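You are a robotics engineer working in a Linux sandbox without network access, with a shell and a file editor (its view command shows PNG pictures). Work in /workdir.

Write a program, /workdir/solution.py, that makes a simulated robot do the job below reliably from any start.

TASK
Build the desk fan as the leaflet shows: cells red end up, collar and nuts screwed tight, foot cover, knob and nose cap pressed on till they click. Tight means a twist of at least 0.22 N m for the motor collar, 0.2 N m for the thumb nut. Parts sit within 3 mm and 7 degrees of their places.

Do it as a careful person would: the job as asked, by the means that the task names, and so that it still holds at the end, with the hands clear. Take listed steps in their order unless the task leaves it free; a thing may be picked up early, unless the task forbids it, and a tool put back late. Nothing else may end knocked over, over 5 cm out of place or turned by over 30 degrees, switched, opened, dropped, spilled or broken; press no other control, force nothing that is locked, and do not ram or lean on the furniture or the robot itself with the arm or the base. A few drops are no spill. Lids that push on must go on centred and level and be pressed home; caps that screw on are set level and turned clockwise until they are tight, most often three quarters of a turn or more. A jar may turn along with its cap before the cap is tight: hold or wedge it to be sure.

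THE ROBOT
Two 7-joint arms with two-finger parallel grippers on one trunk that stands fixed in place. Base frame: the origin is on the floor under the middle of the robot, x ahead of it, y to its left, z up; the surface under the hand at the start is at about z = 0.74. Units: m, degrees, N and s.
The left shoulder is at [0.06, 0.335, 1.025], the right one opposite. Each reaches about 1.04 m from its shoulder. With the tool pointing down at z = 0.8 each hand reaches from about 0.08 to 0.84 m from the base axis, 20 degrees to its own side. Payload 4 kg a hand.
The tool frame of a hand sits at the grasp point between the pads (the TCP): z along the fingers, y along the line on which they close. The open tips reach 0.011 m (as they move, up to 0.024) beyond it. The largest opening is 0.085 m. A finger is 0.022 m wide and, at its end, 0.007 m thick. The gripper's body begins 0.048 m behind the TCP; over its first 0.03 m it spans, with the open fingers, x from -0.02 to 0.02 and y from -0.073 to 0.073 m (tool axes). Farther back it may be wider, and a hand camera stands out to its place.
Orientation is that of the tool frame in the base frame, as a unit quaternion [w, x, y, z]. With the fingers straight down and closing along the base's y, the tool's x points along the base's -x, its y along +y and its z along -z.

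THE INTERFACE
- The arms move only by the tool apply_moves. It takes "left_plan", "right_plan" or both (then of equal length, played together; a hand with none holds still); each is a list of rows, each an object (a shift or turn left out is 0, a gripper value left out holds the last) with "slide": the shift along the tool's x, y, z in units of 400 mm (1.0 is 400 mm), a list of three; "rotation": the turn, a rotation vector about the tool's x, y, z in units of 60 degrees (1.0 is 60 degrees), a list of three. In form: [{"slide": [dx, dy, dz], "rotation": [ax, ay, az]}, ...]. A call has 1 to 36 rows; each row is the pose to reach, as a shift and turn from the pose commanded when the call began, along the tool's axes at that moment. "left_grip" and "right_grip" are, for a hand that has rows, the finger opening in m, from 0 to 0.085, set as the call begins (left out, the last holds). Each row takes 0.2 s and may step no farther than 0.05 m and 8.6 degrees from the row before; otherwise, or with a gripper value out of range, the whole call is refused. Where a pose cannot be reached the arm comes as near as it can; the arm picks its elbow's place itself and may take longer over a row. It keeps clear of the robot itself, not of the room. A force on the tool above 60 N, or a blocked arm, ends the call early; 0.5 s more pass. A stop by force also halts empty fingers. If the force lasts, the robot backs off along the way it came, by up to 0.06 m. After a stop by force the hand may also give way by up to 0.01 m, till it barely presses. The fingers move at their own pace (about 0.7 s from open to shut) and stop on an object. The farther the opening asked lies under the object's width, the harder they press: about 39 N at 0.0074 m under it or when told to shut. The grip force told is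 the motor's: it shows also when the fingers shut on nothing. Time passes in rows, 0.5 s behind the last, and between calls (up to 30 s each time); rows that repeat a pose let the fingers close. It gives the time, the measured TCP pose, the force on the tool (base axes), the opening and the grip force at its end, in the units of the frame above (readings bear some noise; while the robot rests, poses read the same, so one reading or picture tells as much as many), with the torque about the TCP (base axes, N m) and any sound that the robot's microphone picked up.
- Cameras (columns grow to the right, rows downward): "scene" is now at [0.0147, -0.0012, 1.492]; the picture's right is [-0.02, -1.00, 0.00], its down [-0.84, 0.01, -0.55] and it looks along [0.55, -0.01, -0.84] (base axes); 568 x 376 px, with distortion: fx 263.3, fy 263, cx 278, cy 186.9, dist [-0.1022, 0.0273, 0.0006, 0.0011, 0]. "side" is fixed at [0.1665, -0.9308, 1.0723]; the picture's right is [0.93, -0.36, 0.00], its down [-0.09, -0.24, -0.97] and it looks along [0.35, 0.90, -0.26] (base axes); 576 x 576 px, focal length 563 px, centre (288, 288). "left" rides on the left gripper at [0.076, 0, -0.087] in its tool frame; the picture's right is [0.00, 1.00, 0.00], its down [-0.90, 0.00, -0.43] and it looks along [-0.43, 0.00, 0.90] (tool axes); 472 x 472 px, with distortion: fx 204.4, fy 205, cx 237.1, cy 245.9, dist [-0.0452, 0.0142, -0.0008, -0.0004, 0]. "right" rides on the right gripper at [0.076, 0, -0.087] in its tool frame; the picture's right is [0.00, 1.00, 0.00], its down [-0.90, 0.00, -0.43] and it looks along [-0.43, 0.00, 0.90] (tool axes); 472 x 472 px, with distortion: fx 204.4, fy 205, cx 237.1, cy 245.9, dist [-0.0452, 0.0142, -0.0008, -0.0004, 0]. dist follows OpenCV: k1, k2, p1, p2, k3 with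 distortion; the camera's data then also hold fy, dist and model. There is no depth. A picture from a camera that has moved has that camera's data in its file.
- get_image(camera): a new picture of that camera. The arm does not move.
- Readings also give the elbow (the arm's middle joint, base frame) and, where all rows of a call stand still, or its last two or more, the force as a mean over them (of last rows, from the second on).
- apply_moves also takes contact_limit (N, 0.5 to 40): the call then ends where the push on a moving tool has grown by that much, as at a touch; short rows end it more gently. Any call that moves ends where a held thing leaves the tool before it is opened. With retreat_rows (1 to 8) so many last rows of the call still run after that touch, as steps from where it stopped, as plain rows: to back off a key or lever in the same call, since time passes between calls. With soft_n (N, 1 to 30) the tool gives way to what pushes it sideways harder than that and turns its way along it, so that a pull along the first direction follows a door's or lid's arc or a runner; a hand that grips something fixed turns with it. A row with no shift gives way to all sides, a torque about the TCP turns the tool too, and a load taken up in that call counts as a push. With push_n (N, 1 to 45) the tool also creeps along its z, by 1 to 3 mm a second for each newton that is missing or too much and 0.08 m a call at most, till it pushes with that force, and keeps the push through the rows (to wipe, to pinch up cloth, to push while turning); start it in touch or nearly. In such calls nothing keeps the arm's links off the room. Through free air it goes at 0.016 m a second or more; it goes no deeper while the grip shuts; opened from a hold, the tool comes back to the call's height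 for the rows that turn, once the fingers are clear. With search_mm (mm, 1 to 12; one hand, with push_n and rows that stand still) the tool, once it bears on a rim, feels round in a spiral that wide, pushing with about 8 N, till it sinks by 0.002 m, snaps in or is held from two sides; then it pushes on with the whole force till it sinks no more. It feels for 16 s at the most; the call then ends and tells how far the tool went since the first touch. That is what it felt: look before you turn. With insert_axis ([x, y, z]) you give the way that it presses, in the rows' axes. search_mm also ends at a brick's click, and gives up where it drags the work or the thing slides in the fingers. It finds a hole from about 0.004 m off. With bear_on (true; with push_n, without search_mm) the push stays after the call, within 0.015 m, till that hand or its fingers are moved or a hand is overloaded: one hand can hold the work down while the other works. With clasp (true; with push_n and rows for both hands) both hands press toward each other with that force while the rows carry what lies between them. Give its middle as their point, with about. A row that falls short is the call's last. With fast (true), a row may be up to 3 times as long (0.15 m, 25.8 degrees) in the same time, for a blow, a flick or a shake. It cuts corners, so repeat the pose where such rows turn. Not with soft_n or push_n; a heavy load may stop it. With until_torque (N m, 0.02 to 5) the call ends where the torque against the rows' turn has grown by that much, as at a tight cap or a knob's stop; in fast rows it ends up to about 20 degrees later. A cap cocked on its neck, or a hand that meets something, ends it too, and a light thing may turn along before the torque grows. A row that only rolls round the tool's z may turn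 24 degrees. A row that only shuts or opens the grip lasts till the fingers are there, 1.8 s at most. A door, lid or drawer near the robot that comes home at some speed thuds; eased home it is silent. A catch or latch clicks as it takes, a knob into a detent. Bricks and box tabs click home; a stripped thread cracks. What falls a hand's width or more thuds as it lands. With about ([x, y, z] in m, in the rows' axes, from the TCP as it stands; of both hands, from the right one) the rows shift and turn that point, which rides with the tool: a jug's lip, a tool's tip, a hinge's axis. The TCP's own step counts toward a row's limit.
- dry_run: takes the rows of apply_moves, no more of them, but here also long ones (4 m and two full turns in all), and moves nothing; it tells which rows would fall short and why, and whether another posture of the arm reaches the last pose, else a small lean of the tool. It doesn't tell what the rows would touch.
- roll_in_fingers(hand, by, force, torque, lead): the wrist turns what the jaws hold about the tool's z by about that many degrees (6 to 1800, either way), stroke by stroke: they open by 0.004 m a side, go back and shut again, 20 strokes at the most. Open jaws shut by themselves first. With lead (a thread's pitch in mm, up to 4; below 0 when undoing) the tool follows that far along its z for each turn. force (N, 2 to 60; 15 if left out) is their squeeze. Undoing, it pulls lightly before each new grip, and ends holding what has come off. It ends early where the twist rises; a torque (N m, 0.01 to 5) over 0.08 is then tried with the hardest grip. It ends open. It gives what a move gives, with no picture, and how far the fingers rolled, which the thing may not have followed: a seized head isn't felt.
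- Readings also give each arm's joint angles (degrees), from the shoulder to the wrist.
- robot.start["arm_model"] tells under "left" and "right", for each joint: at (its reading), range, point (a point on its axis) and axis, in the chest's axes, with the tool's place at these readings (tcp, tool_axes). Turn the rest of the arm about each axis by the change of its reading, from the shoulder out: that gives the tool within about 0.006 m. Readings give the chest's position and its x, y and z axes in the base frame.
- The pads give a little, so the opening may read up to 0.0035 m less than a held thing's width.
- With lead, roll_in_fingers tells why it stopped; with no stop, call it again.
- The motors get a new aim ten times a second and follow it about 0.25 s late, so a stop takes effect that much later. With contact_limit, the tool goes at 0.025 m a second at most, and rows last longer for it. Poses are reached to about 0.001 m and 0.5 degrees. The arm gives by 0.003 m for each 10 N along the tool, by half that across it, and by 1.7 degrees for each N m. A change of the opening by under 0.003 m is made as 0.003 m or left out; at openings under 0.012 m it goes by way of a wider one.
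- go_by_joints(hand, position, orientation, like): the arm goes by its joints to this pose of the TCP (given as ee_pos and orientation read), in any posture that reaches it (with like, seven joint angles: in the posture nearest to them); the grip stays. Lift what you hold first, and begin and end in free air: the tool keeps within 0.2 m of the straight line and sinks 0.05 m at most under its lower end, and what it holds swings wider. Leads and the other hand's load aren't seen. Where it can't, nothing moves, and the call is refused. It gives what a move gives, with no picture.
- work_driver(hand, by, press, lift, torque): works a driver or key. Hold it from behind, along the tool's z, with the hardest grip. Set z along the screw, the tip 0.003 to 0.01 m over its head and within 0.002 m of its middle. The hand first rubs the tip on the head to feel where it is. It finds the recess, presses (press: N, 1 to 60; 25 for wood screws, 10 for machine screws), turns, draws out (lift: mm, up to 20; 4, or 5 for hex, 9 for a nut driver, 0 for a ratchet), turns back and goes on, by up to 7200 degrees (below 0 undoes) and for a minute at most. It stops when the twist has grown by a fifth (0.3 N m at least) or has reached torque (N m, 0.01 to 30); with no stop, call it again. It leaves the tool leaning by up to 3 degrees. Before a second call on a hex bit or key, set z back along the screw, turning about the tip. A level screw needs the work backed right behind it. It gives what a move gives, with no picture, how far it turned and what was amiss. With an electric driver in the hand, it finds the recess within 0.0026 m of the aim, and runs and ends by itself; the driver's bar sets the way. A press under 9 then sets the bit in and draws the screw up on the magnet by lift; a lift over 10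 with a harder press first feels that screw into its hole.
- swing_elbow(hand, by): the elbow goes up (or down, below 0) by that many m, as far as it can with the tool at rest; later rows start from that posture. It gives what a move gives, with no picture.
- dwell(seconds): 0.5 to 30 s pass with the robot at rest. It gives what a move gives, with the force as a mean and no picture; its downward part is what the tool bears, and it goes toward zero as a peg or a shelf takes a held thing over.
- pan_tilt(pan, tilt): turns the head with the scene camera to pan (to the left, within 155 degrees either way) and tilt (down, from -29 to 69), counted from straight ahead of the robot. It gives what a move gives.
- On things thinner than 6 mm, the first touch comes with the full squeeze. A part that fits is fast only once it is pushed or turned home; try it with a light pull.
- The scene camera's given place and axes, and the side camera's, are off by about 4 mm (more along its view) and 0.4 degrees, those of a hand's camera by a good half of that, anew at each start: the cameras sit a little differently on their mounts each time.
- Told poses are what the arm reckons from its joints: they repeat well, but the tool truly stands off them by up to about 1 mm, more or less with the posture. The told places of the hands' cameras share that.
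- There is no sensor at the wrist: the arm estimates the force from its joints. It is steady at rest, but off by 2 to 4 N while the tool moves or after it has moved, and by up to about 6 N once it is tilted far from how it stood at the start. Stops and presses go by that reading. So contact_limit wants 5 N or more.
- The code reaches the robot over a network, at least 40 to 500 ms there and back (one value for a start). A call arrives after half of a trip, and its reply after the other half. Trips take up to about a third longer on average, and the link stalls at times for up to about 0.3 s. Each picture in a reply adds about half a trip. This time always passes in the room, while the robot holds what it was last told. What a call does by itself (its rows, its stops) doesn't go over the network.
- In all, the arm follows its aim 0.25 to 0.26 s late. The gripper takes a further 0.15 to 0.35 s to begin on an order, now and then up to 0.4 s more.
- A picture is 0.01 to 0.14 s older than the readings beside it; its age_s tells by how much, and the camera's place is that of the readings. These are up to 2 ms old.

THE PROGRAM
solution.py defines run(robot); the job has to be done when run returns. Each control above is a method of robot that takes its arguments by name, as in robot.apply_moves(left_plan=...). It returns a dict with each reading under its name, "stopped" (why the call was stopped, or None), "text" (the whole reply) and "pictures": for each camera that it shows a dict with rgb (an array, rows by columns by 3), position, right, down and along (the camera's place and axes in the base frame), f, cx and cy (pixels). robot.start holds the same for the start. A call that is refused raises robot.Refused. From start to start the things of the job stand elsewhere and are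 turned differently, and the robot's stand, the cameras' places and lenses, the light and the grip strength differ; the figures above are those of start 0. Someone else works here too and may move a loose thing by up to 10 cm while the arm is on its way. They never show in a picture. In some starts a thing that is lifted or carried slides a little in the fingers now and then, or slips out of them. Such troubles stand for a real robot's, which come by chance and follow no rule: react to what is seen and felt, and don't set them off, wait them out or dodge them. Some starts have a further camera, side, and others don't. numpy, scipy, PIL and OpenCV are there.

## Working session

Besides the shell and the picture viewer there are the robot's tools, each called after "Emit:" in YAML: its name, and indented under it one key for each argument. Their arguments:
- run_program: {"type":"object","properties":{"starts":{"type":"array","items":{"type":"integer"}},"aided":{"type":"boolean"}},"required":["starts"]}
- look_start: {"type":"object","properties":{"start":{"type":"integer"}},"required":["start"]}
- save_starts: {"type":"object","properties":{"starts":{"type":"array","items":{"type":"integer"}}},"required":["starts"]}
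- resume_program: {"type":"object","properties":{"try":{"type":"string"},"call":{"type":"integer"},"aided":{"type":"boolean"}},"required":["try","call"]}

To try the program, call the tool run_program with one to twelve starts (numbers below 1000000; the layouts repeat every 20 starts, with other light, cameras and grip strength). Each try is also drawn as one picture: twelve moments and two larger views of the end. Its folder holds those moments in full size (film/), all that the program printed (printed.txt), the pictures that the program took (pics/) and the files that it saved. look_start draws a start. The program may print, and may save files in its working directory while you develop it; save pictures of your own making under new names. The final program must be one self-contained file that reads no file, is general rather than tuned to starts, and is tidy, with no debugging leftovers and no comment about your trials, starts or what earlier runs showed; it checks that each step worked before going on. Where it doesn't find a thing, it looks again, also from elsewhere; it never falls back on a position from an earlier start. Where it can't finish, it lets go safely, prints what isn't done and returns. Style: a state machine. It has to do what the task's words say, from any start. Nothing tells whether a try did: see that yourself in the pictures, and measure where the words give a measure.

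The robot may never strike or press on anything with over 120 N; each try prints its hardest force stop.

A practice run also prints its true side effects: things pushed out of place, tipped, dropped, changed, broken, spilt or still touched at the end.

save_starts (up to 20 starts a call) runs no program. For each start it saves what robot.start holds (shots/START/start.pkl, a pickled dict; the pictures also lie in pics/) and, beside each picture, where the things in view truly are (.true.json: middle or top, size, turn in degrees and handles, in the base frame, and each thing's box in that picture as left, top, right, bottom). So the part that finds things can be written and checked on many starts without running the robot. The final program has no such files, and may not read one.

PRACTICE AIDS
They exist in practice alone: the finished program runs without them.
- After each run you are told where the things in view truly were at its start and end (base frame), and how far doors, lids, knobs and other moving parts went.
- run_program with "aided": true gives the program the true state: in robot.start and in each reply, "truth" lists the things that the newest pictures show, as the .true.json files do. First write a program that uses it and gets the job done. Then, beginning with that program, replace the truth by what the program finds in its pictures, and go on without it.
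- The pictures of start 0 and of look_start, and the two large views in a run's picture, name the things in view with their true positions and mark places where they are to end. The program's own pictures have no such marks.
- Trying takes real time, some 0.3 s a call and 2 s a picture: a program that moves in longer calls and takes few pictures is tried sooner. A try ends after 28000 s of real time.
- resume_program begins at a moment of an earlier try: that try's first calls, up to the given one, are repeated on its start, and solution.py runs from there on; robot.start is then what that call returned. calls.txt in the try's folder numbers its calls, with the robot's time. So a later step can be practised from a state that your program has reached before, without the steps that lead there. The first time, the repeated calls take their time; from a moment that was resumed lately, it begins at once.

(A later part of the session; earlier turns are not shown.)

```bash
cd /workdir && cat src/a_geometry.py src/b_shapes.py
```

```text
"""Builds the desk fan of the leaflet with a two-armed robot.

The program keeps a model of the bench made of boxes and tubes, fits it to the hand cameras' pictures,
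and takes each part through the states LOOK, PLAN, PICK, CARRY, FIT and CHECK. A part that was moved,
slipped or fell goes to SEARCH, and is set upright by PUT_DOWN if it needs that.
Poses are 4 x 4 matrices in the robot's base frame. Shapes are written in mm, all else is in m and degrees.
"""
import itertools
from dataclasses import dataclass, field

import cv2
import numpy as np
from scipy.ndimage import gaussian_filter1d
from scipy.spatial.transform import Rotation

MM = 0.001
X, Y, Z = np.eye(3)


# ---------------------------------------------------------------- poses

def turn(axis, degrees=1.0):
    return cv2.Rodrigues(np.radians(degrees) * np.asarray(axis, float))[0]


def turn_of(matrix):
    """The rotation vector of a rotation matrix, in degrees."""
    return Rotation.from_matrix(matrix).as_rotvec(degrees=True)


def frame(origin=(0, 0, 0), axes=np.eye(3)):
    pose = np.eye(4)
    pose[:3, :3], pose[:3, 3] = axes, origin
    return pose


def inverse(pose):
    return frame(-pose[:3, :3].T @ pose[:3, 3], pose[:3, :3].T)


def apply(pose, points):
    return np.asarray(points) @ pose[:3, :3].T + pose[:3, 3]


def shifted(pose, shift):
    return frame(pose[:3, 3] + shift, pose[:3, :3])


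def turned(pose, rotation, about):
    return frame(about + rotation @ (pose[:3, 3] - about), rotation @ pose[:3, :3])


def norm(vector):
    return np.linalg.norm(vector, axis=-1)


def unit(vector):
    return vector / np.maximum(norm(vector), 1e-12)[..., None]


def angle(a, b):
    return np.degrees(np.arccos(np.clip(np.sum(unit(a) * unit(b), axis=-1), -1, 1)))


def swing(a, b):
    """The shortest rotation that takes direction a to direction b."""
    axis = np.cross(a, b)
    return turn(unit(axis) if norm(axis) > 1e-9 else X, angle(a, b))


def heading(degrees):
    return turn(Z, degrees)[:, 0]


def bearing(vector):
    return np.degrees(np.arctan2(vector[1], vector[0]))


def wrap(degrees):
    return (degrees + 180) % 360 - 180


def spaced(low, high, gap):
    return np.linspace(low, high, max(2, int(np.ceil((high - low) / gap)) + 1))


# ---------------------------------------------------------------- solids

SKIN = 0.25 * MM    # solids are this much smaller to a ray, so that they do not hide their own edges
CLOUD_GAP = 4 * MM


def segment(a, b):
    """Points along an edge, each followed by the edge's direction."""
    along = spaced(0, 1, min(0.25, 2 * MM / norm(b - a)))[1:-1, None]
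    return np.hstack([a + along * (b - a), np.tile(unit(b - a), (len(along), 1))])


class Box:
    """edges names what shows in a picture: t the top, s the sides, b the bottom."""

    def __init__(self, x, y, z, colour=None, edges=''):
        self.low, self.high = np.sort(np.array([x, y, z], float) * MM).T
        self.colour, self.edges = colour, edges
        self.corners = np.array(list(itertools.product(*zip(self.low, self.high))))

    def hit(self, eye, rays):
        a, b = (self.low + SKIN - eye) / rays, (self.high - SKIN - eye) / rays
        near, far = np.minimum(a, b).max(axis=1), np.maximum(a, b).min(axis=1)
        return np.where((near < far) & (near > 0), near, np.inf)

    def outline(self, eye):
        pairs = {'b': ((0, 2), (2, 6), (6, 4), (4, 0)), 't': ((1, 3), (3, 7), (7, 5), (5, 1)),
                 's': ((0, 1), (2, 3), (4, 5), (6, 7))}
        return [segment(self.corners[i], self.corners[j]) for edge in self.edges for i, j in pairs[edge]]

    def cloud(self):
        grid = np.stack(np.meshgrid(*map(spaced, self.low, self.high, [CLOUD_GAP] * 3)), -1).reshape(-1, 3)
        return grid[(np.isclose(grid, self.low) | np.isclose(grid, self.high)).any(axis=1)]


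class Tube:
    """An upright cylinder. edges as for Box, and i the bore's top edge, u its bottom edge."""

    def __init__(self, z, radius, bore=0, colour=None, edges='', at=(0, 0)):
        self.at, self.z = np.array(at) * MM, np.array(z) * MM
        self.radius, self.bore = radius * MM, bore * MM
        self.colour, self.edges = colour, edges
        self.corners = np.vstack([self.circle(self.radius, height, np.inf)[:, :3] for height in self.z])

    def circle(self, radius, height, gap):
        a = np.linspace(0, 2 * np.pi, max(16, int(2 * np.pi * radius / gap)), endpoint=False)
        c, s = np.cos(a), np.sin(a)
        return np.column_stack([self.at[0] + radius * c, self.at[1] + radius * s, height + 0 * a, -s, c, 0 * a])

    def hit(self, eye, rays):
        offset = eye[:2] - self.at
        a, b = rays[:, 0] ** 2 + rays[:, 1] ** 2, rays[:, :2] @ offset

        def span(radius):
            root = np.sqrt(np.maximum(b * b - a * (offset @ offset - radius ** 2), 0))
            return (-b - root) / a, (-b + root) / a

        low, high = (self.z[0] + SKIN - eye[2]) / rays[:, 2], (self.z[1] - SKIN - eye[2]) / rays[:, 2]
        near, far = span(self.radius - SKIN)
        near, far = np.maximum(near, np.minimum(low, high)), np.minimum(far, np.maximum(low, high))
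        if self.bore:
            first, last = span(self.bore + SKIN)
            near = np.where((first <= near) & (near < last), last, near)
        return np.where((near < far) & (near > 0), near, np.inf)

    def outline(self, eye):
        circles = {'t': (self.radius, self.z[1]), 'b': (self.radius, self.z[0]),
                   'i': (self.bore, self.z[1]), 'u': (self.bore, self.z[0])}
        lines = [self.circle(*circles[edge], 2 * MM) for edge in self.edges if edge != 's']
        offset = eye[:2] - self.at
        if 's' in self.edges and norm(offset) > self.radius:
            half = np.degrees(np.arccos(self.radius / norm(offset)))
            for side in (-half, half):
                point = self.at + self.radius * heading(bearing(offset) + side)[:2]
                lines.append(segment(np.append(point, self.z[0]), np.append(point, self.z[1])))
        return lines

    def cloud(self):
        walls = [(r, z) for z in spaced(*self.z, CLOUD_GAP) for r in {self.radius, self.bore or self.radius}]
        faces = [(r, z) for z in self.z for r in spaced(self.bore, self.radius, CLOUD_GAP)[:-1]]
        return np.vstack([self.circle(r, z, CLOUD_GAP)[:, :3] for r, z in walls + faces])


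class Shape:
    """Solids in one frame. The open ones (grids, blades) are in a hand's way but hide nothing."""

    def __init__(self, *solids, open_solids=()):
        self.solids, self.open_solids = solids, open_solids
        self.corners = np.vstack([solid.corners for solid in (*solids, *open_solids)])
        self.middle = (self.corners.min(axis=0) + self.corners.max(axis=0)) / 2
        self.radius = norm(self.corners - self.middle).max()
        self._cloud = None

    @property
    def cloud(self):
        if self._cloud is None:
            self._cloud = np.vstack([solid.cloud() for solid in (*self.solids, *self.open_solids)])
        return self._cloud

    def hits(self, pose, eye, rays, solids=None):
        """For each solid and each ray from the eye, how far away the ray meets it."""
        eye, rays = apply(inverse(pose), eye), rays @ pose[:3, :3] + 1e-12
        return np.array([solid.hit(eye, rays) for solid in solids or self.solids])


@dataclass(eq=False)
class Body:
    shape: Shape
    pose: np.ndarray = None

    @property
    def middle(self):
        return apply(self.pose, self.shape.middle)


def first_hit(bodies, eye, rays):
    """How far each ray goes before it meets one of the bodies."""
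    distance = np.full(len(rays), np.inf)
    for body in bodies:
        offset = body.middle - eye
        near = offset @ offset - np.maximum(rays @ offset, 0) ** 2 < body.shape.radius ** 2
        if near.any():
            distance[near] = np.minimum(distance[near], body.shape.hits(body.pose, eye, rays[near]).min(axis=0))
    return distance


# ---------------------------------------------------------------- the things on the bench

CORNERS = [(-59.7, 59.7), (59.7, 59.7), (59.7, -59.7), (-59.7, -59.7)]
FOOT_X = -105

# The base's and the jig's origin is on the table under the fan's axis.
BASE = Shape(
    Tube((5, 17), 75, 71, 'teal', 'ti'), Tube((5, 25), 18.75, 14.5, 'teal', 'ti'), Tube((5, 10), 26, 0, 'teal'),
    Box((-125, -85), (-58, 58), (5, 17), 'teal', 't'), Box((-85, -73), (-25, 25), (5, 17), 'teal'),
    Box((FOOT_X - 13.6, FOOT_X + 13.6), (-15.6, 15.6), (17, 29), 'teal', 't'),
    *[Tube((17, 31), 16, 9.5, 'teal', 't', at=(FOOT_X, y)) for y in (-36, 36)],
    *[Tube((5, 17), 9.5, 0, 'teal', 't', at=at) for at in CORNERS],
    *[Tube((17, 97), 2.5, at=at) for at in CORNERS],
    open_solids=[Tube((8, 10), 71, 26)])
JIG = Shape(
    Box((-140, 92), (-95, 95), (0, 5), 'red', 't'),
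    Box((-138, -126), (-45, 45), (5, 16), 'red'), Box((76, 90), (-19, 19), (5, 16), 'red'),
    *[Box(x, (side * y[0], side * y[1]), (5, 16), 'red')
      for x, y in (((-120, -90), (59, 71)), ((-19, 19), (76, 90))) for side in (-1, 1)])
TRAY_FLOOR = 4 * MM
TRAY_HALF = np.array([149, 145]) * MM
TRAY = Shape(*[Box((side * 146, side * 149), (-145, 145), (0, 10), 'tray') for side in (-1, 1)],
             *[Box((-149, 149), (side * 142, side * 145), (0, 10), 'tray') for side in (-1, 1)])
TRAY_OUTLINE = Shape(Box((-149, 149), (-145, 145), (0, 9), 'tray', 't'))
CELL_HOLDER = Shape(Tube((0, 18), 12, 9.5, 'tray'))


@dataclass
class Grip:
    """A way to take a part: the pads close across width at centre and reach depth beyond it, if they can."""
    centre: tuple
    width: float
    depth: tuple            # the least and the best
    across: tuple = None    # the closing direction; any across the part's axis if None
    fits: bool = True       # whether the part may go into its seat in this grip

    def __post_init__(self):
        self.centre, self.width, self.depth = np.array(self.centre) * MM, self.width * MM, np.array(self.depth) * MM


@dataclass(eq=False)
class Kind:
    """A part's origin is the middle of its underside, its z is up when it is in its seat."""
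    name: str
    shape: Shape
    grips: list
    seats: list         # in the base's frame
    entry: float        # this far above the seat the part meets the seat's rim or pin
    joint: str = 'slide'
    symmetry: int = 0   # the part looks alike after a turn of so many degrees; 0 for any turn
    mark: int = 0       # the solid by whose colour it is searched for
    reversible: bool = False

    def __post_init__(self):
        self.seats, self.entry = np.array(self.seats) * MM, self.entry * MM


def lugs(height, colour, edges):
    return [Tube((0, height), 9, 3.15, colour, edges, at=at) for at in CORNERS]


MOTOR = Kind('motor', Shape(Tube((22, 26), 5, 0, 'brass', 'ts'), Tube((0, 22), 14, 0, 'steel', 'tsb'),
                            Tube((26, 56), 2.4, 0, 'steel', 's')),
             [Grip((0, 0, 18), 28, (1, 9))], [(0, 0, 10)], 15)
COLLAR = Kind('motor collar', Shape(Tube((11, 14), 24, 8.6, 'dark', 'tis'), Tube((0, 11), 24, 19.5, 'dark', 'sbu')),
              [Grip((0, 0, 8), 48, (0, 6))], [(0, 0, 19.5)], 3, 'screw')
SWITCH = Kind('speed switch', Shape(Box((-10, 10), (-12, 12), (0, 56), 'dark', 'tsb'), Tube((56, 80), 2.3, 0, None, 's')),
              [Grip((0, 0, 42), 20, (2, 12), X), Grip((0, 0, 42), 24, (2, 12), Y)], [(FOOT_X, 0, 18)], 11, symmetry=180)
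CELL = Kind('cell', Shape(Tube((0, 64), 9, 0, 'blue', 'tsb'), Tube((64, 64.7), 7.5, 4, 'red', 't')),
            [Grip((0, 0, 48), 18, (2, 12))], [(FOOT_X, 36, 18), (FOOT_X, -36, 18)], 13)
COVER = Kind('foot cover', Shape(Box((-20, 20), (-58, 58), (0, 69), 'white', 'tsb'), Tube((68, 69.1), 5, 3.5, 'white', 'i')),
             [Grip((0, 0, 57), 40, (2, 14), X)]
             + [Grip((0, y, z), 40, (2, 14), X, False) for y in (-46, 46) for z in (12, 57)]
             + [Grip((x, y, 34.5), 69, (2, 10), Z, False) for x in (-14, 14) for y in (-52, 52)],
             [(FOOT_X, 0, 17)], 14, 'click', symmetry=180)
KNOB = Kind('speed knob', Shape(Tube((8, 13), 11, 0, 'teal', 'ts'), Tube((0, 8), 11, 2.6, 'teal', 'sbu')),
            [Grip((0, 0, 7), 22, (1, 5))], [(FOOT_X, 0, 88)], 10, 'click')
ROTOR = Kind('rotor', Shape(Tube((0, 21), 14, 2.7, 'white', 'ti'), open_solids=[Tube((0, 13), 62, 14, 'white')]),
             [Grip((0, 0, 18), 28, (0, 4))], [(0, 0, 36)], 30)
CAP = Kind('nose cap', Shape(Tube((0, 7.5), 12, 2.6, 'dark', 'sbu'), Tube((7.5, 10.5), 10.5, 0, 'dark'),
                             Tube((10.5, 13), 6.5, 0, 'dark')),
           [Grip((0, 0, 5), 24, (0, 4))], [(0, 0, 58)], 8, 'click')
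DRUM = Kind('drum', Shape(Tube((0, 56), 75, 70, 'teal', 'tib'), *lugs(56, 'teal', 'tis')),
            [Grip((*72.5 * heading(a)[:2], 46), 5, (2, 12), heading(a))
             for side in range(0, 360, 90) for a in (side, side - 15, side + 15)],
            [(0, 0, 17)], 80, symmetry=90, reversible=True)
GUARD = Kind('front guard', Shape(Tube((3, 14), 18, 0, 'teal', 't'), Tube((0, 3), 75, 70, 'white', 'ti'),
                                  *lugs(3, 'white', 'ti'), open_solids=[Tube((0, 3), 70)]),
             [Grip((0, 0, 9), 36, (0, 5))], [(0, 0, 73)], 24, symmetry=90)
BUSH = Kind('bush', Shape(Tube((0, 7.2), 8, 2.9, 'orange', 'tsbiu')),
            [Grip((0, 0, 4), 16, (0, 3))], [(*at, 76) for at in CORNERS], 21, reversible=True)
NUT = Kind('thumb nut', Shape(Tube((0, 12), 12.5, 2.8, 'dark', 'tsbiu')),
           [Grip((0, 0, 8), 25, (0, 5))], [(*at, 84) for at in CORNERS], 13, 'screw')

LEAFLET_ORDER = [MOTOR, COLLAR, SWITCH, CELL, COVER, KNOB, ROTOR, CAP, DRUM, GUARD, BUSH, NUT]


# ---------------------------------------------------------------- the hand

PAD_HALF = 11 * MM
CAMERA = np.array([76, 0, -87]) * MM


def fingertip(opening):
    """How far the fingertips reach beyond the TCP: they swing on links as they close."""
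    return 0.011 + (np.sqrt(0.0573 ** 2 - (opening / 2 - 0.0046) ** 2) - 0.043) * 0.915


def finger_boxes(opening, tip):
    half, tip = opening / 2 / MM, tip / MM
    finger = [((-11, 11), (half, half + 7), (tip - 38, tip)),
              ((-11, 11), (half, half + 13.5), (tip - 45, tip - 7)),
              ((-19, 19), (half - 3, half + 34), (tip - 55, tip - 40)),
              ((-19, 19), (half - 8, min(76, half + 47)), (tip - 70, tip - 55))]
    return [Box(x, (side * y[0], side * y[1]), z) for x, y, z in finger for side in (-1, 1)]


PALM = [Box((-20, 20), (-76, 76), (-100, -55)), Box((-20, 20), (-25, 25), (-55, -47))]
WRIST = [Box((-56, 40), (-40, 40), (-200, -80)), Box((40, 99), (-14, 14), (-120, -84)),
         Box((33, 82), (-46, 46), (-167, -138)), Box((-48, 48), (-48, 48), (-360, -200))]
```

```bash
cd /workdir && cat src/c_vision.py src/d_bench.py
```

```text
# ---------------------------------------------------------------- pictures

# For each colour the mean and the spread of log(red/green), log(blue/green) and log(brightness),
# all counted from the table top's.
COLOURS = {
    'table': [((0, 0, -0.1), (0.028, 0.03, 0.3))],
    'tray': [((0.135, -0.155, 0.15), (0.03, 0.04, 0.4))],
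    'dark': [((0.08, 0.01, -0.6), (0.035, 0.055, 0.24)), ((0.08, -0.04, -1.1), (0.07, 0.1, 0.35)),
             ((-0.3, -0.35, -0.65), (0.1, 0.1, 0.35))],
    'grey': [((0.08, 0.03, -0.1), (0.032, 0.04, 0.13))],
    'white': [((0.06, 0.04, 0.55), (0.04, 0.045, 0.25))],
    'teal': [((-0.32, -0.08, 0), (0.1, 0.05, 0.6))],
    'orange': [((0.68, -0.5, -0.1), (0.16, 0.14, 0.5))],
    'red': [((0.68, 0, -0.2), (0.2, 0.11, 0.45))],
    'blue': [((-0.35, 0.42, -0.5), (0.12, 0.12, 0.45))],
    'brass': [((0.28, -0.68, -0.2), (0.09, 0.2, 0.6))],
}
OTHER_COLOUR = 2.0


def tones(rgb):
    smooth = cv2.GaussianBlur(rgb, (0, 0), 0.8) + 4
    red, green, blue = np.log(smooth).transpose(2, 0, 1)
    return np.dstack([red - green, blue - green, np.log(smooth.mean(axis=2))])


class Camera:
    """One camera's lens, and what is learnt about it: how it really sits and how it shows the table top."""

    def __init__(self, picture):
        self.matrix = np.array([[picture['f'], 0, picture['cx']], [0, picture.get('fy', picture['f']), picture['cy']], [0, 0, 1]])
        self.distortion = np.array(picture.get('dist', np.zeros(5)), float)
        self.height, self.width = picture['rgb'].shape[:2]
        pixels = np.stack(np.meshgrid(np.arange(self.width), np.arange(self.height)), -1).astype(float)
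        flat = cv2.undistortPointsIter(pixels.reshape(-1, 1, 2), self.matrix, self.distortion, None, None, (3, 20, 1e-6))
        self.rays = unit(np.dstack([flat.reshape(pixels.shape), np.ones(pixels.shape[:2])]))
        self.mount_error = np.eye(4)
        self.table_tone = np.array([-0.05, 0.01, np.log(120)])


class View:
    """A picture. Its methods take and give points in the base frame."""

    def __init__(self, camera, picture, fingers=None):
        self.camera, self.fingers = camera, fingers
        self.rgb = picture['rgb'].astype(np.float32)
        u, _, v = np.linalg.svd(np.array([picture['right'], picture['down'], picture['along']]).T)
        self.told = frame(picture['position'], u @ v)
        self.tones = tones(self.rgb)
        self.shares = None

    @property
    def pose(self):
        return self.told @ self.camera.mount_error

    @property
    def eye(self):
        return self.pose[:3, 3]

    def project(self, points):
        local = apply(inverse(self.pose), np.reshape(points, (-1, 3)))
        x, y = np.clip(local[:, :2] / np.maximum(local[:, 2:], 1e-3), -2, 2).T
        k1, k2, p1, p2, k3 = self.camera.distortion
        r = x * x + y * y
        scale = 1 + r * (k1 + r * (k2 + r * k3))
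        bent = np.column_stack([x * scale + 2 * p1 * x * y + p2 * (r + 2 * x * x),
                                y * scale + 2 * p2 * x * y + p1 * (r + 2 * y * y)])
        return bent * np.diag(self.camera.matrix)[:2] + self.camera.matrix[:2, 2]

    def rays(self, rows, columns):
        return self.camera.rays[rows, columns].reshape(-1, 3) @ self.pose[:3, :3].T

    def shows(self, points, bodies=(), slack=0.5 * MM):
        """Which points lie in the picture with neither the fingers nor one of the bodies before them."""
        pixels, offsets = self.project(points), np.reshape(points, (-1, 3)) - self.eye
        inside = np.all((pixels > 6) & (pixels < [self.camera.width - 6, self.camera.height - 6]), axis=1)
        return inside & (first_hit(self.blockers(bodies), self.eye, unit(offsets)) > norm(offsets) - slack)

    def blockers(self, bodies):
        return [*bodies, self.fingers] if self.fingers else bodies

    def share(self, colour):
        """For each pixel the chance that it shows this colour."""
        if self.shares is None:
            tone = self.tones - self.camera.table_tone.astype(np.float32)
            likely = {name: sum(np.exp(-0.5 * np.sum(((tone - np.float32(mean)) / np.float32(spread)) ** 2, axis=2))
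                                / np.float32(np.prod(spread)) for mean, spread in modes)
                      for name, modes in COLOURS.items()}
            total = sum(likely.values()) + OTHER_COLOUR
            self.shares = {name: value / total for name, value in likely.items()}
            dark, grey, white = (self.shares[name] for name in ('dark', 'grey', 'white'))
            self.shares.update(dark=dark + grey, white=white + grey, steel=dark + grey + white)
        return self.shares[colour]

    def sample(self, image, points):
        pixels = self.project(points).astype(np.float32).reshape(*np.shape(points)[:2], 2)
        return cv2.remap(image, pixels[..., 0], pixels[..., 1], cv2.INTER_LINEAR)

    def find_edges(self, pixels, normals, reach):
        """How far along each normal the nearest edge lies, in pixels, and how clear it is."""
        steps = np.arange(-reach - 2, reach + 2.01, 0.5)
        profiles = 0
        for aside in (-1, 0, 1):
            line = (pixels + aside * normals[:, ::-1] * (1, -1))[:, None] + steps[:, None] * normals[:, None]
            line = line.astype(np.float32)
            profiles = profiles + cv2.remap(self.rgb, line[..., 0], line[..., 1], cv2.INTER_CUBIC, None, cv2.BORDER_REPLICATE)
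        slope = norm(gaussian_filter1d(profiles / 3, 1.0, axis=1, order=1)) * 2
        peaks = (slope >= np.roll(slope, 1, axis=1)) & (slope > np.roll(slope, -1, axis=1)) & (abs(steps) <= reach)
        merit = peaks * slope * np.exp(-0.5 * (steps / (0.6 * reach)) ** 2)
        best, rows = np.clip(merit.argmax(axis=1), 1, len(steps) - 2), np.arange(len(pixels))
        before, top, after = (slope[rows, best + k] for k in (-1, 0, 1))
        offsets = steps[best] + 0.25 * np.clip((before - after) / np.minimum(before - 2 * top + after, -1e-6), -1, 1)
        return offsets, np.clip((top - 4) / 14, 0, 1) * peaks.any(axis=1)


# ---------------------------------------------------------------- fitting a shape's edges to pictures

EDGE_NOISE = 0.7    # pixels
EDGE_COUNT = 80     # more edge points of one picture tell no more than so many


def measure_edges(view, bodies, others, reach):
    """For the bodies' edge points that show: the point, the pixels it crosses per m, the offset and its weight."""
    points, tangents = [], []
    for body in bodies:
        eye = apply(inverse(body.pose), view.eye)
        lines = np.vstack([line for solid in body.shape.solids for line in solid.outline(eye)])
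        points.append(apply(body.pose, lines[:, :3]))
        tangents.append(lines[:, 3:] @ body.pose[:3, :3].T)
    points, tangents = np.vstack(points), np.vstack(tangents)
    shown = view.shows(points, [*bodies, *others])
    points, tangents = points[shown], tangents[shown]
    if not len(points):
        return points, points, np.zeros(0), np.zeros(0)
    pixels = view.project(points)
    slopes = np.stack([view.project(points + 1e-5 * axis) - pixels for axis in (X, Y, Z)], axis=2) / 1e-5
    normals = unit(np.einsum('nij,nj->ni', slopes, tangents))[:, ::-1] * (1, -1)
    offsets, clearness = view.find_edges(pixels, normals, reach)
    return points, np.einsum('ni,nij->nj', normals, slopes), offsets, clearness / (1 + (offsets / (0.25 * reach)) ** 2)


def motion_rows(points, gradients, pivot):
    """How the edges' offsets change with a shift (m) and a turn (degrees) along the pivot frame's axes."""
    moments = np.radians(np.cross(points - pivot[:3, 3], gradients))
    return np.hstack([gradients @ pivot[:3, :3], moments @ pivot[:3, :3]])


def motion(step):
    return frame(step[:3], turn(step[3:]))


def fit(bodies, views, others, freedom, reaches=(4, 3, 2, 2, 1.5), axes=np.eye(3), camera=None):
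    """The motion that lays the bodies' edges, moved as one, on those in the views.

    freedom says how far they may be off, in mm and degrees along axes. With camera its mount is fitted too.
    """
    pivot = frame(bodies[0].middle, axes)
    spread = np.concatenate([np.multiply(freedom, [MM] * 3 + [1] * 3), [3 * MM] * 3 + [0.3] * 3])
    total, moved = np.zeros(12), np.eye(4)
    for reach in reaches:
        weight, pull = np.diag(spread ** -2), -total / spread ** 2
        for view in views:
            now = [Body(body.shape, moved @ body.pose) for body in bodies]
            points, gradients, offsets, trust = measure_edges(view, now, others, reach)
            rows = np.hstack([motion_rows(points, gradients, pivot),
                              -motion_rows(points, gradients, view.pose) * (view.camera is camera)])
            trust = trust * EDGE_COUNT / max(EDGE_COUNT, trust.sum()) / EDGE_NOISE ** 2
            weight += rows.T @ (rows * trust[:, None])
            pull += rows.T @ (trust * offsets)
        step = np.linalg.solve(weight, pull)
        total += step
        moved = pivot @ motion(total[:6]) @ inverse(pivot)
        if camera:
            camera.mount_error = camera.mount_error @ motion(step[6:])
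    return moved


def edge_support(bodies, views, others):
    """The share of the bodies' edge points that have an edge under them, and how many points show."""
    trust = np.concatenate([measure_edges(view, bodies, others, 2.5)[3] for view in views])
    return (trust.mean() if len(trust) else 0.0), len(trust)


# ---------------------------------------------------------------- matching a shape's colours to pictures

class Patch:
    """The pixels of a view round a point, on which a kind of part is tried in many poses."""

    def __init__(self, view, kind, point, radius, others):
        distance = norm(point - view.eye)
        corners = view.project(point + radius * np.array(list(itertools.product((-1, 1), repeat=3))))
        low = np.clip(corners.min(axis=0), 4, None).astype(int)
        high = np.clip(corners.max(axis=0), None, [view.camera.width - 4, view.camera.height - 4]).astype(int)
        high = np.maximum(high, low)
        stride = max(1, int(max(high - low) / 70))
        window = slice(low[1], high[1], stride), slice(low[0], high[0], stride)
        self.eye, self.rays, self.size = view.eye, view.rays(*window), view.rgb[window].shape[:2]
        self.shape, self.solids = kind.shape, (*kind.shape.solids, *kind.shape.open_solids)
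        self.shares = np.array([view.share(solid.colour)[window].ravel() if solid.colour else np.full(len(self.rays), np.nan)
                                for solid in self.solids])
        self.blocked = first_hit(view.blockers(others), self.eye, self.rays)
        own = self.solids[kind.mark].colour
        alike = [body for body in others if any(solid.colour == own for solid in body.shape.solids)]
        self.stray = self.shares[kind.mark] * (self.blocked > distance) * np.isinf(first_hit(alike, self.eye, self.rays))
        rim = max(1, round(min(0.4 * kind.shape.radius, 0.012) / distance * view.camera.matrix[0, 0] / stride))
        self.rim = cv2.getStructuringElement(cv2.MORPH_ELLIPSE, (2 * rim + 1, 2 * rim + 1))
        self.stride = stride

    def tally(self, pose):
        """The pixels that have the colour which the pose gives them, and those that it covers or should cover."""
        if not len(self.rays):
            return np.zeros(2)
        hits = self.shape.hits(pose, self.eye, self.rays, self.solids)
        nearest = hits.min(axis=0)
        covered = np.isfinite(nearest)
        shown = np.flatnonzero(nearest < self.blocked)
        shares = self.shares[hits[:, shown].argmin(axis=0), shown]
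        around = cv2.dilate(covered.reshape(self.size).astype(np.uint8), self.rim).ravel() > covered
        return np.array([np.nansum(shares), np.isfinite(shares).sum() + self.stray[around].sum()]) * self.stride ** 2


def colour_match(patches, pose):
    right, counted = sum(patch.tally(pose) for patch in patches)
    return right / (counted + 12 * len(patches))


def climb(patches, pose, kind, freedom):
    """The pose nearby that matches the colours best, moved only in the ways that freedom leaves open."""
    best = colour_match(patches, pose)
    sizes = [min(0.3 * kind.shape.radius, 0.008)] * 3 + [min(16, 0.5 / kind.shape.radius)] * 3
    steps = np.diag(sizes)[np.array(freedom) > 1]
    for scale, step, sign in itertools.product((1, 1, 0.5, 0.5, 0.25), steps, (1, -1)):
        for _ in range(4):
            pivot = frame(apply(pose, kind.shape.middle))
            tried = pivot @ motion(sign * scale * step) @ inverse(pivot) @ pose
            match = colour_match(patches, tried)
            if match < best + 0.002:
                break
            best, pose = match, tried
    return pose


def top_view(views, colour, points, bodies=()):
    """For a grid of points the share of the colour in the views that show them, nan where none does."""
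    total, count = np.zeros(points.shape[:2]), np.zeros(points.shape[:2])
    alike = [body for body in bodies if any(solid.colour == colour for solid in body.shape.solids)]
    for view in views:
        shown = view.shows(points, bodies)
        shown &= np.isinf(first_hit(alike, view.eye, unit(points.reshape(-1, 3) - view.eye)))
        shown = shown.reshape(count.shape)
        total += shown * np.sqrt(view.sample(view.share(colour), points))
        count += shown
    return (total / np.where(count, count, np.nan)) ** 2


def blobs(mask, points, least=0.0, bridged=0.0):
    """The rectangles round a mask's blobs, the largest first; gaps are bridged and thin things left out."""
    mask = mask.astype(np.uint8)
    for operation, width in ((cv2.MORPH_CLOSE, bridged), (cv2.MORPH_OPEN, least)):
        size = round(width / norm(points[0, 1, :2] - points[0, 0, :2])) | 1
        mask = cv2.morphologyEx(mask, operation, cv2.getStructuringElement(cv2.MORPH_ELLIPSE, (size, size)))
    count, labels = cv2.connectedComponents(mask)
    found = [cv2.minAreaRect(points[labels == label][:, :2].astype(np.float32) / MM) for label in range(1, count)]
    found = [(np.array(middle) * MM, np.array(sides) * MM, yaw) for middle, sides, yaw in found]
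    return sorted(found, key=lambda blob: -np.prod(blob[1]))


def level_grid(low, high, height, gap):
    x, y = np.meshgrid(np.arange(low[0], high[0], gap), np.arange(low[1], high[1], gap))
    return np.dstack([x, y, np.full(x.shape, height)])


# ---------------------------------------------------------------- the bench as far as it is known

TABLE_HEIGHT = 0.74
FIXED = 1e-4
LYING_FLAT = (4, 4, 0.7, 0.2, 0.2, 5)     # the freedom of a fit: mm and degrees
LEANING = (4, 4, 4, 8, 8, 8)
LEAST_MERIT = 0.3


@dataclass(eq=False)
class Part(Body):
    """pose is None while the part is lost or in a hand."""
    kind: Kind = None
    seat: int = None                # the seat that it is in
    last_seen: np.ndarray = None
    disturbed: bool = False         # it may lie any way up
    tries: int = 0


@dataclass
class Sighting:
    pose: np.ndarray
    freedom: tuple
    colour: float       # the share of its pixels that have the right colour
    edges: float        # the share of its edge points that have an edge under them
    count: int          # how many edge points show

    @property
    def merit(self):
        return self.colour * self.edges * (0.85 if self.freedom == LEANING else 1)


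class Bench:
    def __init__(self):
        self.base, self.jig, self.tray = Body(BASE), Body(JIG), Body(TRAY)
        self.fixtures = []
        self.parts = [Part(kind.shape, kind=kind) for kind in LEAFLET_ORDER for _ in kind.seats]
        self.table = TABLE_HEIGHT
        self.outline = None     # of all that stood on the table at the start

    def bodies(self, *without):
        return [body for body in (self.base, self.jig, self.tray, *self.fixtures, *self.parts)
                if body.pose is not None and body not in without]

    def assembly(self):
        return [self.base, *[part for part in self.parts if part.seat is not None]]

    def seat(self, kind, number):
        return self.base.pose @ frame(kind.seats[number])

    def cloud(self, *without):
        return np.vstack([apply(body.pose, body.shape.cloud) for body in self.bodies(*without)])

    def floor(self, points):
        """The height of the table or the tray under the points."""
        if self.tray.pose is None:
            return np.full(np.shape(points)[:-1], self.table)
        return self.table + TRAY_FLOOR * np.all(abs(apply(inverse(self.tray.pose), points)[..., :2]) < TRAY_HALF, axis=-1)

    def ground(self, low, high, gap, *without):
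        """A grid of points on whatever is uppermost."""
        points = level_grid(low, high, self.table, gap)
        tops = np.full(points.shape[:2], 0.0)
        cloud = self.cloud(*without)
        cells = np.round((cloud[:, :2] - low) / gap).astype(int)
        inside = np.all((cells >= 0) & (cells < tops.shape[::-1]), axis=1)
        np.maximum.at(tops, (cells[inside, 1], cells[inside, 0]), cloud[inside, 2])
        points[..., 2] = np.maximum(self.floor(points), cv2.morphologyEx(tops, cv2.MORPH_CLOSE, np.ones((3, 3))))
        return points

    def sighting(self, part, pose, views, freedom=None, patches=None):
        """How well the views bear out the part in this pose, or in the one that its edges are fitted to."""
        others = self.bodies(part)
        if freedom:
            pose = fit([Body(part.shape, pose)], views, others, freedom, (5, 4, 3, 2, 2, 1.5)) @ pose
        body = Body(part.shape, pose)
        patches = patches or [Patch(view, part.kind, body.middle, 1.3 * part.shape.radius, others) for view in views]
        return Sighting(pose, freedom, colour_match(patches, pose), *edge_support([body], views, others))

    def identify(self, part, point, views, upright=False):
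        """The best sighting of the part, any way up, with its mark over this point of the ground."""
        kind, others = part.kind, self.bodies(part)
        mark = kind.shape.solids[kind.mark].corners.mean(axis=0)
        reach = norm(kind.shape.corners - mark).max()
        patches = [Patch(view, kind, point + 0.4 * reach * Z, 1.15 * reach + 0.006, others) for view in views]
        trials = [(up, LYING_FLAT) for up in faces(kind)[:1 if upright else None]]
        if not upright and norm(self.cloud(part)[:, :2] - point[:2]).min() < reach:
            trials += [(up, LEANING) for up in faces(kind) + slants(kind)]
        found = []
        for up, freedom in trials:
            poses = []
            for yaw in np.arange(0, (kind.symmetry or 1) if abs(up[2]) == 1 else 360, min(15, 0.6 / kind.shape.radius)):
                axes = turn(Z, yaw) @ swing(up, Z)
                poses.append(frame(point - axes @ mark * (1, 1, 0) - (kind.shape.corners @ axes[2]).min() * Z, axes))
            best = climb(patches, max(poses, key=lambda pose: colour_match(patches, pose)), kind, freedom)
            found.append(self.sighting(part, best, views, freedom, patches))
            if abs(up[2]) < 0.1 and not kind.reversible:
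                other_way = turned(found[-1].pose, turn(best[:3, :3] @ up, 180), apply(found[-1].pose, kind.shape.middle))
                found.append(self.sighting(part, other_way, views, freedom, patches))
        return max(found, key=lambda sighting: sighting.merit)

    def clues(self, part, views, low, high):
        """Points of the ground between low and high over which an unexplained blob may be the part's mark."""
        mark = part.shape.solids[part.kind.mark]
        size = np.sort(np.ptp(mark.corners, axis=0))
        hollow = getattr(mark, 'bore', 0) > 0.8 * size[2] / 2
        ground = self.ground(low, high, 2 * MM, part)
        found = []
        for height in {mark.corners[:, 2].mean(), min(np.ptp(part.shape.corners, axis=0)) / 2}:
            mask = top_view(views, mark.colour, ground + height * Z, self.bodies(part)) > 0.55
            for middle, sides, _ in blobs(mask, ground, 0 if hollow else min(0.5 * size[0], 0.012)):
                if 0.5 * size[1] < max(sides) + 2 * MM < 2.6 * part.shape.radius \
                        and all(norm(point[:2] - middle) > 0.4 * size[1] for point in found):
                    column, row = np.round((middle - low) / (2 * MM)).astype(int)
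                    found.append(np.append(middle, np.median(ground[max(0, row - 2):row + 3, max(0, column - 2):column + 3, 2])))
        return found

    def search(self, part, views, low, high, upright=False):
        """All sightings of the part in the views, the best first."""
        found = [self.identify(part, point, views, upright) for point in self.clues(part, views, low, high)]
        return sorted(found, key=lambda sighting: -sighting.merit)


def faces(kind):
    """The part's own directions that can point up when it lies flat."""
    ups = [Z] if kind.reversible else [Z, -Z]
    return ups + ([X, Y] if kind.symmetry == 180 else [X] if kind.shape.radius < 0.05 else [])


def slants(kind):
    """Those that may point up when it leans on something."""
    angles = (25, 60, 120, 155) if kind.shape.radius < 0.05 else (20,)
    return [turn(axis, a) @ Z for a in angles for axis in ((X, Y) if kind.symmetry == 180 else (Y,))]
```

```bash
cd /workdir && cat xarm.py e6.py t2.py dev.py show.py; cat shots/0/pics/000_scene.true.json | head -c 5000
```

```text
import numpy as np, cv2, json
from scipy.spatial.transform import Rotation as Rot
def q2R(q): return Rot.from_quat([q[1],q[2],q[3],q[0]]).as_matrix()
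DOWN=np.diag([-1.,1,-1])
def TR(yaw,lean=0): return Rot.from_euler('ZY',[yaw,lean],degrees=True).as_matrix()@DOWN
def tip(w): return 0.011+(np.sqrt(0.0573**2-(w/2-0.0046)**2)-0.043)*13/14.2
CAM=np.array([0.076,0,-0.087])
class Arm:
    def __init__(s,robot,h):
        s.r=robot;s.h=h;s.last=robot.start;s.sync(); 
    def sync(s):
        s.p=np.array(s.last[s.h+'_ee_pos']); s.R=q2R(s.last[s.h+'_orientation']); 
        y=s.R[:,1]; w=np.degrees(np.arctan2(-y[0],y[1])); s.yaw=w+360*round((getattr(s,'yaw',0)-w)/360); s.lean=0
    def go(s,*wps,grip=None,step=0.04,hold=0,**kw):
        poses=[];p,yaw,lean=s.p,s.yaw,s.lean
        for w in wps:
            q,y,l=np.array(w[0],float),(w[1] if len(w)>1 else yaw),(w[2] if len(w)>2 else lean)
            n=max(1,int(np.ceil(max(np.linalg.norm(q-p)/step,np.hypot(y-yaw,l-lean)/8))))
            poses+=[(p+(q-p)*k/n,yaw+(y-yaw)*k/n,lean+(l-lean)*k/n) for k in range(1,n+1)]; p,yaw,lean=q,y,l
        poses+=[poses[-1]]*hold
        while poses:
            n=min(36,len(poses))
            while abs(poses[n-1][1]-s.yaw)>170: n-=1
            part,poses=poses[:n],poses[n:]
            rows=[{'slide':(s.R.T@(q-s.p)/0.4).tolist(),'rotation':(Rot.from_matrix(s.R.T@TR(y,l)).as_rotvec(degrees=True)/60).tolist()} for q,y,l in part]
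            a={s.h+'_plan':rows,**kw}
            if grip is not None: a[s.h+'_grip']=grip
            s.last=s.r.apply_moves(**a); s.p,s.yaw,s.lean=part[-1]; s.R=TR(s.yaw,s.lean)
            e=np.array(s.last[s.h+'_ee_pos'])-s.p
            if s.last['stopped'] or np.linalg.norm(e)>0.004:
                print('   !',s.h,s.p.round(3),(e*1e3).round(1),s.last['stopped'],s.last.get('heard'),s.last[s.h+'_joint angles']); s.sync(); break
            if s.last.get('heard'): print('   heard',s.last['heard'])
        return s.last
    def look(s): s.last={**s.last,**s.r.get_image(camera=s.h)}; return s.last
    def joints(s,p,yaw,like):
        q=Rot.from_matrix(TR(yaw)).as_quat()
        s.last=s.r.go_by_joints(hand=s.h,position=list(map(float,p)),orientation=[q[3],*q[:3]],like=like); s.p=np.array(p,float); s.yaw=yaw; s.lean=0; s.R=TR(yaw)
        print('joints',s.h,s.last['time_s'],s.last[s.h+'_ee_pos'],s.last[s.h+'_orientation'],s.last[s.h+'_joint angles'])
def run(robot):
    import pickle
    a=Arm(robot,'right'); l=Arm(robot,'left'); log=[]
    T={}
    for t in robot.start['truth']: T.setdefault(t['name'],[]).append(np.array(t['centre']))
    m=T['desk fan motor'][0]
    pic=robot.start['pictures']['scene']
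    C=np.array([0.56,-0.09,0.74]); 
    rgb=pic['rgb'].astype(float); gx,gy=np.meshgrid(np.arange(0.3,0.9,0.003),np.arange(-0.4,0.2,0.003)); P=np.dstack([gx,gy,gx*0+0.748]).reshape(-1,3)
    Rm=np.array([pic['right'],pic['down'],pic['along']])
    uv=cv2.projectPoints((P-pic['position'])@Rm.T,np.zeros(3),np.zeros(3),np.array([[pic['f'],0,pic['cx']],[0,pic['fy'],pic['cy']],[0,0,1]]),pic['dist'])[0].reshape(gx.shape+(2,)).astype(np.float32)
    im=cv2.remap(rgb,uv[...,0],uv[...,1],1); r,g,b=im[...,0],im[...,1],im[...,2]
    k=cv2.morphologyEx(((r>1.35*g)&(r>1.3*b)&(g<1.25*b)&(r>50)).astype(np.uint8),cv2.MORPH_CLOSE,np.ones((9,9)))
    n,lab,st,ce=cv2.connectedComponentsWithStats(k); j=1+np.argmax(st[1:,4]); C[:2]=0.3+0.003*(st[j,0]+st[j,2]/2)+0.024,-0.4+0.003*(st[j,1]+st[j,3]/2)
    print('C',C)
    l.joints([0.45,0.3,1.07],170,[0,20,0,80,0,80,0])
    l.go(([T['fan drum'][0][0]-0.16,0.2,1.0],170),hold=2); l.look()
    l.go(([0.4,0.35,1.07],150))
    a.joints([0.45,-0.33,1.0],180,[0,20,0,80,0,80,0])
    a.go(([C[0]-0.12,-0.3,0.95],180),grip=0.06,hold=2)
    for yaw,off in ((180,(-0.10,0)),(270,(-0.06,-0.04)),(100,(-0.06,0.03))):
        a.go((C+[*off,0.145],yaw),hold=2); a.look()
    a.go((np.array([m[0]-0.11,m[1]-0.10,0.93]),180),hold=2); a.look()
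    def near(name,p):
        c=[t for t in a.last['truth'] if t['name']==name]
        return min(c,key=lambda t:np.linalg.norm(np.array(t['centre'])-p)) if c else None
    jobs=[('desk fan motor',0,0.028,0.012),('motor collar',0,0.048,0.003),('speed switch',0,0.024,0.038),('blue cell',0,0.018,0.045),('speed knob',0,0.022,0.003),('nose cap',0,0.024,0.002),('orange bush',0,0.016,0.0015),('orange bush',1,0.016,0.0015),('thumb nut',0,0.025,0.003)]
    for name,i,w,gz in jobs:
        if name not in T: print('no',name); continue
        p=T[name][i]; yaw=180
        for k in range(3):
            a.go(([*a.p[:2],0.89],),([p[0]-0.05,p[1],0.89],180),([p[0]-0.05,p[1],0.87],180),grip=w+0.014,hold=2); a.look(); t=near(name,p)
            if t is None: break
            if np.linalg.norm(np.array(t['centre'])-p)>0.004: print(name,'MOVED at far look',p,t['centre']); p=np.array(t['centre']); continue
            if name=='speed switch': yaw=t['yaw']+270
            z0=t['foot_top_z'][0]; g=np.array([p[0],p[1],z0+gz+tip(w)])
            a.go(([*p[:2],0.87],yaw),([*p[:2],t['foot_top_z'][1]+0.03],),hold=2); a.look(); t=near(name,p)
            if t is None: break
            if np.linalg.norm(np.array(t['centre'])-p)>0.004: print(name,'MOVED at near look',p,t['centre']); p=np.array(t['centre']); continue
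            break
        if t is None: print(name,'not seen'); continue
        a.go((g,),step=0.02,hold=1); a.go((g,),grip=0.0)
        def rel(tag):
            a.look(); t=near(name,a.p)
            print(name,tag,'t=%.0f'%a.last['time_s'],'w',a.last['right_grip_width'],a.last['right_gripper_force'],None if t is None else (((np.array(t['centre'])-a.last['right_ee_pos'])*1e3).round(1),t['tilt'],t['yaw']))
        rel('grip')
        up=g+[0,0,0.11]
        a.go((up,),(np.array([C[0]-0.05,C[1],up[2]]),),hold=2); rel('over')
        a.go((up,),(g+[0,0,0.03],),hold=2); rel('back')
        if a.last['right_grip_width']>0.005: a.go((g+[0,0,0.0005],),step=0.01,hold=1)
        a.go((a.p,),grip=w+0.014)
    a.go(([*a.p[:2],0.93],),(np.array([m[0]-0.11,m[1]-0.10,0.93]),180),hold=2); a.look()
import glob,json,time,sys
for f in sorted(glob.glob('src/[abcd]_*.py')): exec(open(f).read())
import dev
np.set_printoptions(suppress=True,linewidth=170,precision=2)
def mkview(cam,f,w=0.06):
    p=dev.loadcam(f); v=View(cam,p)
    Rm=np.array([[0,1,0],[-0.902,0,-0.4317],[-0.4317,0,0.902]]).T
    tool=v.told@inverse(frame(CAMERA,Rm)); v.fingers=Body(Shape(*finger_boxes(w,fingertip(w)),*PALM),tool); return v
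for s in (1,5,9,7,2,8):
    fs=sorted(glob.glob(f'runs/008_start{s}/pics/*_right.png'))
    cam=Camera(dev.loadcam(fs[0])); vs=[mkview(cam,f) for f in fs[1:4]]; t=time.time(); b=Bench()
    g=level_grid((0.3,-0.4),(0.9,0.2),0.745,0.002)
    mid,sides,yaw=blobs(top_view(vs,'red',g)>0.5,g,0.006,0.03)[0]; 
    yaw=wrap(2*(yaw+90*(sides[0]<sides[1])))/2
    b.jig.pose=frame([*mid,.74],turn(Z,yaw))@frame([0.024,0,0]); b.base.pose=b.jig.pose.copy(); 
    b.base.pose=fit([b.base],vs,[b.jig],(3,3,.7,FIXED,FIXED,1),(6,5,4,3,3,2,2,1.5,1.5),camera=cam)@b.base.pose
    print(s,mid,sides*1e3,yaw,b.base.pose[:3,3]*1e3,turn_of(b.base.pose[:3,:3]),cam.mount_error[:3,3]*1e3,turn_of(cam.mount_error[:3,:3]),edge_support([b.base],vs,[b.jig]))
    C=b.base.pose[:3,3]; v=vs[1]; T=v.sample(v.tones,level_grid(C[:2]-.2,C[:2]+.15,.74,.004)).reshape(-1,3); k=(abs(T[:,0]+.05)<.08)&(abs(T[:,1]-.01)<.09)&(T[:,2]>4); cam.table_tone=np.median(T[k],0)
    vs=[mkview(cam,fs[4]),mkview(cam,fs[5],0.042),mkview(cam,fs[3])]
    g=level_grid((0.2,-0.8),(0.95,0.0),0.747,0.002)
    mid,sides,yaw=blobs(top_view(vs,'tray',g)>0.5,g,0.01)[0]; print('tray',mid,sides,yaw)
    yaw=wrap(4*yaw)/4; b.tray.pose=frame([*mid,.74],turn(Z,yaw))
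    T=json.load(open(f'shots/{s}/pics/000_scene.true.json'))['things']
    for kind in (BUSH,KNOB,CELL,MOTOR,SWITCH,COLLAR,NUT,CAP):
        ps=[p for p in b.parts if p.kind is kind]; t=time.time()
        r=b.search(ps[0],vs,mid-.17,mid+.17,upright=s in (1,5,2,8))
        print(' ',kind.name,round(time.time()-t,1),'|'.join(f'{(x.pose[:3,3]*1e3).round().astype(int)} t{angle(x.pose[:3,2],Z):.0f} {x.colour:.2f} {x.edges:.2f}' for x in r[:6]))
        for p,x in zip(ps,r): p.pose=x.pose
import json, pickle, numpy as np, cv2
def loadcam(png):
    c=json.load(open(png[:-4]+'.json'))
    for k in ('position','right','down','along','dist'):
        if k in c: c[k]=np.array(c[k],float)
    c['rgb']=cv2.imread(png)[:,:,::-1].copy()
    return c
def K(c): return np.array([[c['f'],0,c['cx']],[0,c.get('fy',c['f']),c['cy']],[0,0,1.]])
def Rc(c):
    M=np.array([c['right'],c['down'],c['along']]); u,_,v=np.linalg.svd(M); return u@v
def ray(c,uv):
    uv=np.array(uv,float).reshape(-1,1,2)
    n=cv2.undistortPointsIter(uv,K(c),np.array(c.get('dist',np.zeros(5)),float),None,None,(3,30,1e-9)).reshape(-1,2)
    d=np.c_[n,np.ones(len(n))]@Rc(c); return d/np.linalg.norm(d,axis=1,keepdims=True)
def onz(c,uv,z):
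    d=ray(c,uv); return c['position']+d*((z-c['position'][2])/d[:,2])[:,None]
def proj(c,P):
    P=np.array(P,float).reshape(-1,3); q=(P-c['position'])@Rc(c).T
    x=q[:,0]/q[:,2]; y=q[:,1]/q[:,2]; k1,k2,p1,p2,k3=c.get('dist',np.zeros(5)); r=x*x+y*y
    s=1+k1*r+k2*r*r+k3*r**3
    return np.c_[c['f']*(x*s+2*p1*x*y+p2*(r+2*x*x))+c['cx'], c.get('fy',c['f'])*(y*s+p1*(r+2*y*y)+2*p2*x*y)+c['cy']]
def tri(obs):
    A=np.zeros((3,3));b=np.zeros(3)
    for c,uv in obs:
        d=ray(c,uv)[0];M=np.eye(3)-np.outer(d,d);A+=M;b+=M@c['position']
    return np.linalg.solve(A,b)
def mosaic(ims,cols):
    h=max(i.shape[0] for i in ims); w=max(i.shape[1] for i in ims)
    rows=(len(ims)+cols-1)//cols
    M=np.zeros((rows*h,cols*w,3),np.uint8)
    for k,i in enumerate(ims):
        if i.ndim==2: i=np.dstack([i]*3)
        M[k//cols*h:k//cols*h+i.shape[0],k%cols*w:k%cols*w+i.shape[1]]=i
    return M
def save(n,rgb): cv2.imwrite(n,np.ascontiguousarray(rgb[:,:,::-1]) if rgb.ndim==3 else rgb)
def plane(c,o,ex,ey,w,h,res):
    gx,gy=np.meshgrid(np.arange(int(w/res))*res,np.arange(int(h/res))*res)
    P=np.array(o)+gx[...,None]*np.array(ex)+gy[...,None]*np.array(ey)
    uv=proj(c,P).reshape(gx.shape+(2,)).astype(np.float32)
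    return cv2.remap(c['rgb'],uv[...,0],uv[...,1],cv2.INTER_CUBIC)
import sys,glob
from dev import *
d,cam=sys.argv[1],sys.argv[2]; fs=sorted(glob.glob(f'{glob.glob("runs/"+d+"*")[0]}/pics/*_{cam}.png'),key=lambda f:int(f.split('/')[-1].split('_')[0]))
fs=eval('fs['+sys.argv[3]+']') if ':' in sys.argv[3] else [f for f in fs if int(f.split('/')[-1].split('_')[0]) in eval('['+sys.argv[3]+']')]
crop=eval(sys.argv[5]) if len(sys.argv)>5 else (0,0,472,472,0.75)
ims=[]
for f in fs:
    i=loadcam(f)['rgb'][crop[1]:crop[3],crop[0]:crop[2]].copy(); i=cv2.resize(i,None,fx=crop[4],fy=crop[4],interpolation=cv2.INTER_CUBIC if crop[4]>1 else cv2.INTER_AREA); cv2.putText(i,f.split('/')[-1].split('_')[0],(5,20),0,0.6,(255,255,0),2); ims.append(i)
save('v/a.png',mosaic(ims,int(sys.argv[4]) if len(sys.argv)>4 else 4))
{"time_s": 0.0, "things": [{"name": "desk fan motor", "centre": [0.561, -0.266, 0.772], "size": [0.028, 0.028, 0.056], "yaw": -100.0, "tilt": 0, "foot_top_z": [0.744, 0.8], "box": [346, 161, 356, 174]}, {"name": "blue cell", "centre": [0.609, -0.409, 0.776], "size": [0.018, 0.018, 0.065], "yaw": -93.0, "tilt": 0, "foot_top_z": [0.744, 0.809], "box": [385, 147, 395, 160]}, {"name": "blue cell", "centre": [0.6, -0.476, 0.776], "size": [0.018, 0.018, 0.065], "yaw": -101.0, "tilt": 0, "foot_top_z": [0.744, 0.809], "box": [403, 149, 414, 162]}, {"name": "speed switch", "centre": [0.619, -0.344, 0.784], "size": [0.024, 0.02, 0.08], "yaw": -99.0, "tilt": 0, "foot_top_z": [0.744, 0.824], "box": [365, 143, 377, 160]}, {"name": "white fan rotor", "centre": [0.402, 0.105, 0.75], "size": [0.122, 0.116, 0.021], "yaw": -71.0, "tilt": 0, "foot_top_z": [0.74, 0.761], "box": [222, 196, 261, 231]}, {"name": "fan drum", "centre": [0.608, 0.118, 0.768], "size": [0.15, 0.15, 0.056], "yaw": -87.0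, "tilt": 0, "foot_top_z": [0.74, 0.796], "box": [219, 137, 263, 180]}, {"name": "front guard", "centre": [0.422, 0.285, 0.747], "size": [0.15, 0.15, 0.014], "yaw": -93.0, "tilt": 0, "foot_top_z": [0.74, 0.754], "box": [163, 189, 212, 230]}, {"name": "orange bush", "centre": [0.488, -0.257, 0.748], "size": [0.016, 0.014, 0.008], "yaw": -96.0, "tilt": 0, "foot_top_z": [0.744, 0.752]}, {"name": "orange bush", "centre": [0.481, -0.32, 0.748], "size": [0.016, 0.014, 0.008], "yaw": -95.0, "tilt": 0, "foot_top_z": [0.744, 0.752]}, {"name": "orange bush", "centre": [0.471, -0.387, 0.748], "size": [0.016, 0.014, 0.008], "yaw": -99.0, "tilt": 0, "foot_top_z": [0.744, 0.752]}, {"name": "orange bush", "centre": [0.458, -0.457, 0.748], "size": [0.016, 0.014, 0.008], "yaw": -99.0, "tilt": 0, "foot_top_z": [0.744, 0.752]}, {"name": "motor collar", "centre": [0.629, -0.273, 0.751], "size": [0.048, 0.048, 0.015], "yaw": -99.0, "tilt": 0, "foot_top_z": [0.744, 0.759], "box": [342, 149, 357, 162]}, {"name": "foot cover", "centre": [0.632, 0.317, 0.76], "size": [0.116, 0.04, 0.069], "yaw": -42.0, "tilt": 90, "foot_top_z": [0.74, 0.78], "box": [168, 138, 208, 173]}, {"name": "speed knob", "centre": [0.54, -0.397, 0.751], "size": [0.022, 0.022, 0.014], "yaw": -104.0, "tilt": 0, "foot_top_z": [0.744, 0.758], "box": [384, 171, 392, 178]}, {"name": "nose cap", "centre": [0.551, -0.335, 0.75], "size": [0.024, 0.024, 0.013], "yaw": -93.0, "tilt": 0, "foot_top_z": [0.744, 0.757], "box": [366, 169, 374, 176]}, {"name": "thumb nut", "centre": [0.421, -0.247, 0.75], "size": [0.025, 0.025, 0.013], "yaw": -93.0, "tilt": 0, "foot_top_z": [0.744, 0.757], "box": [348, 201, 357, 209]}]}
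```

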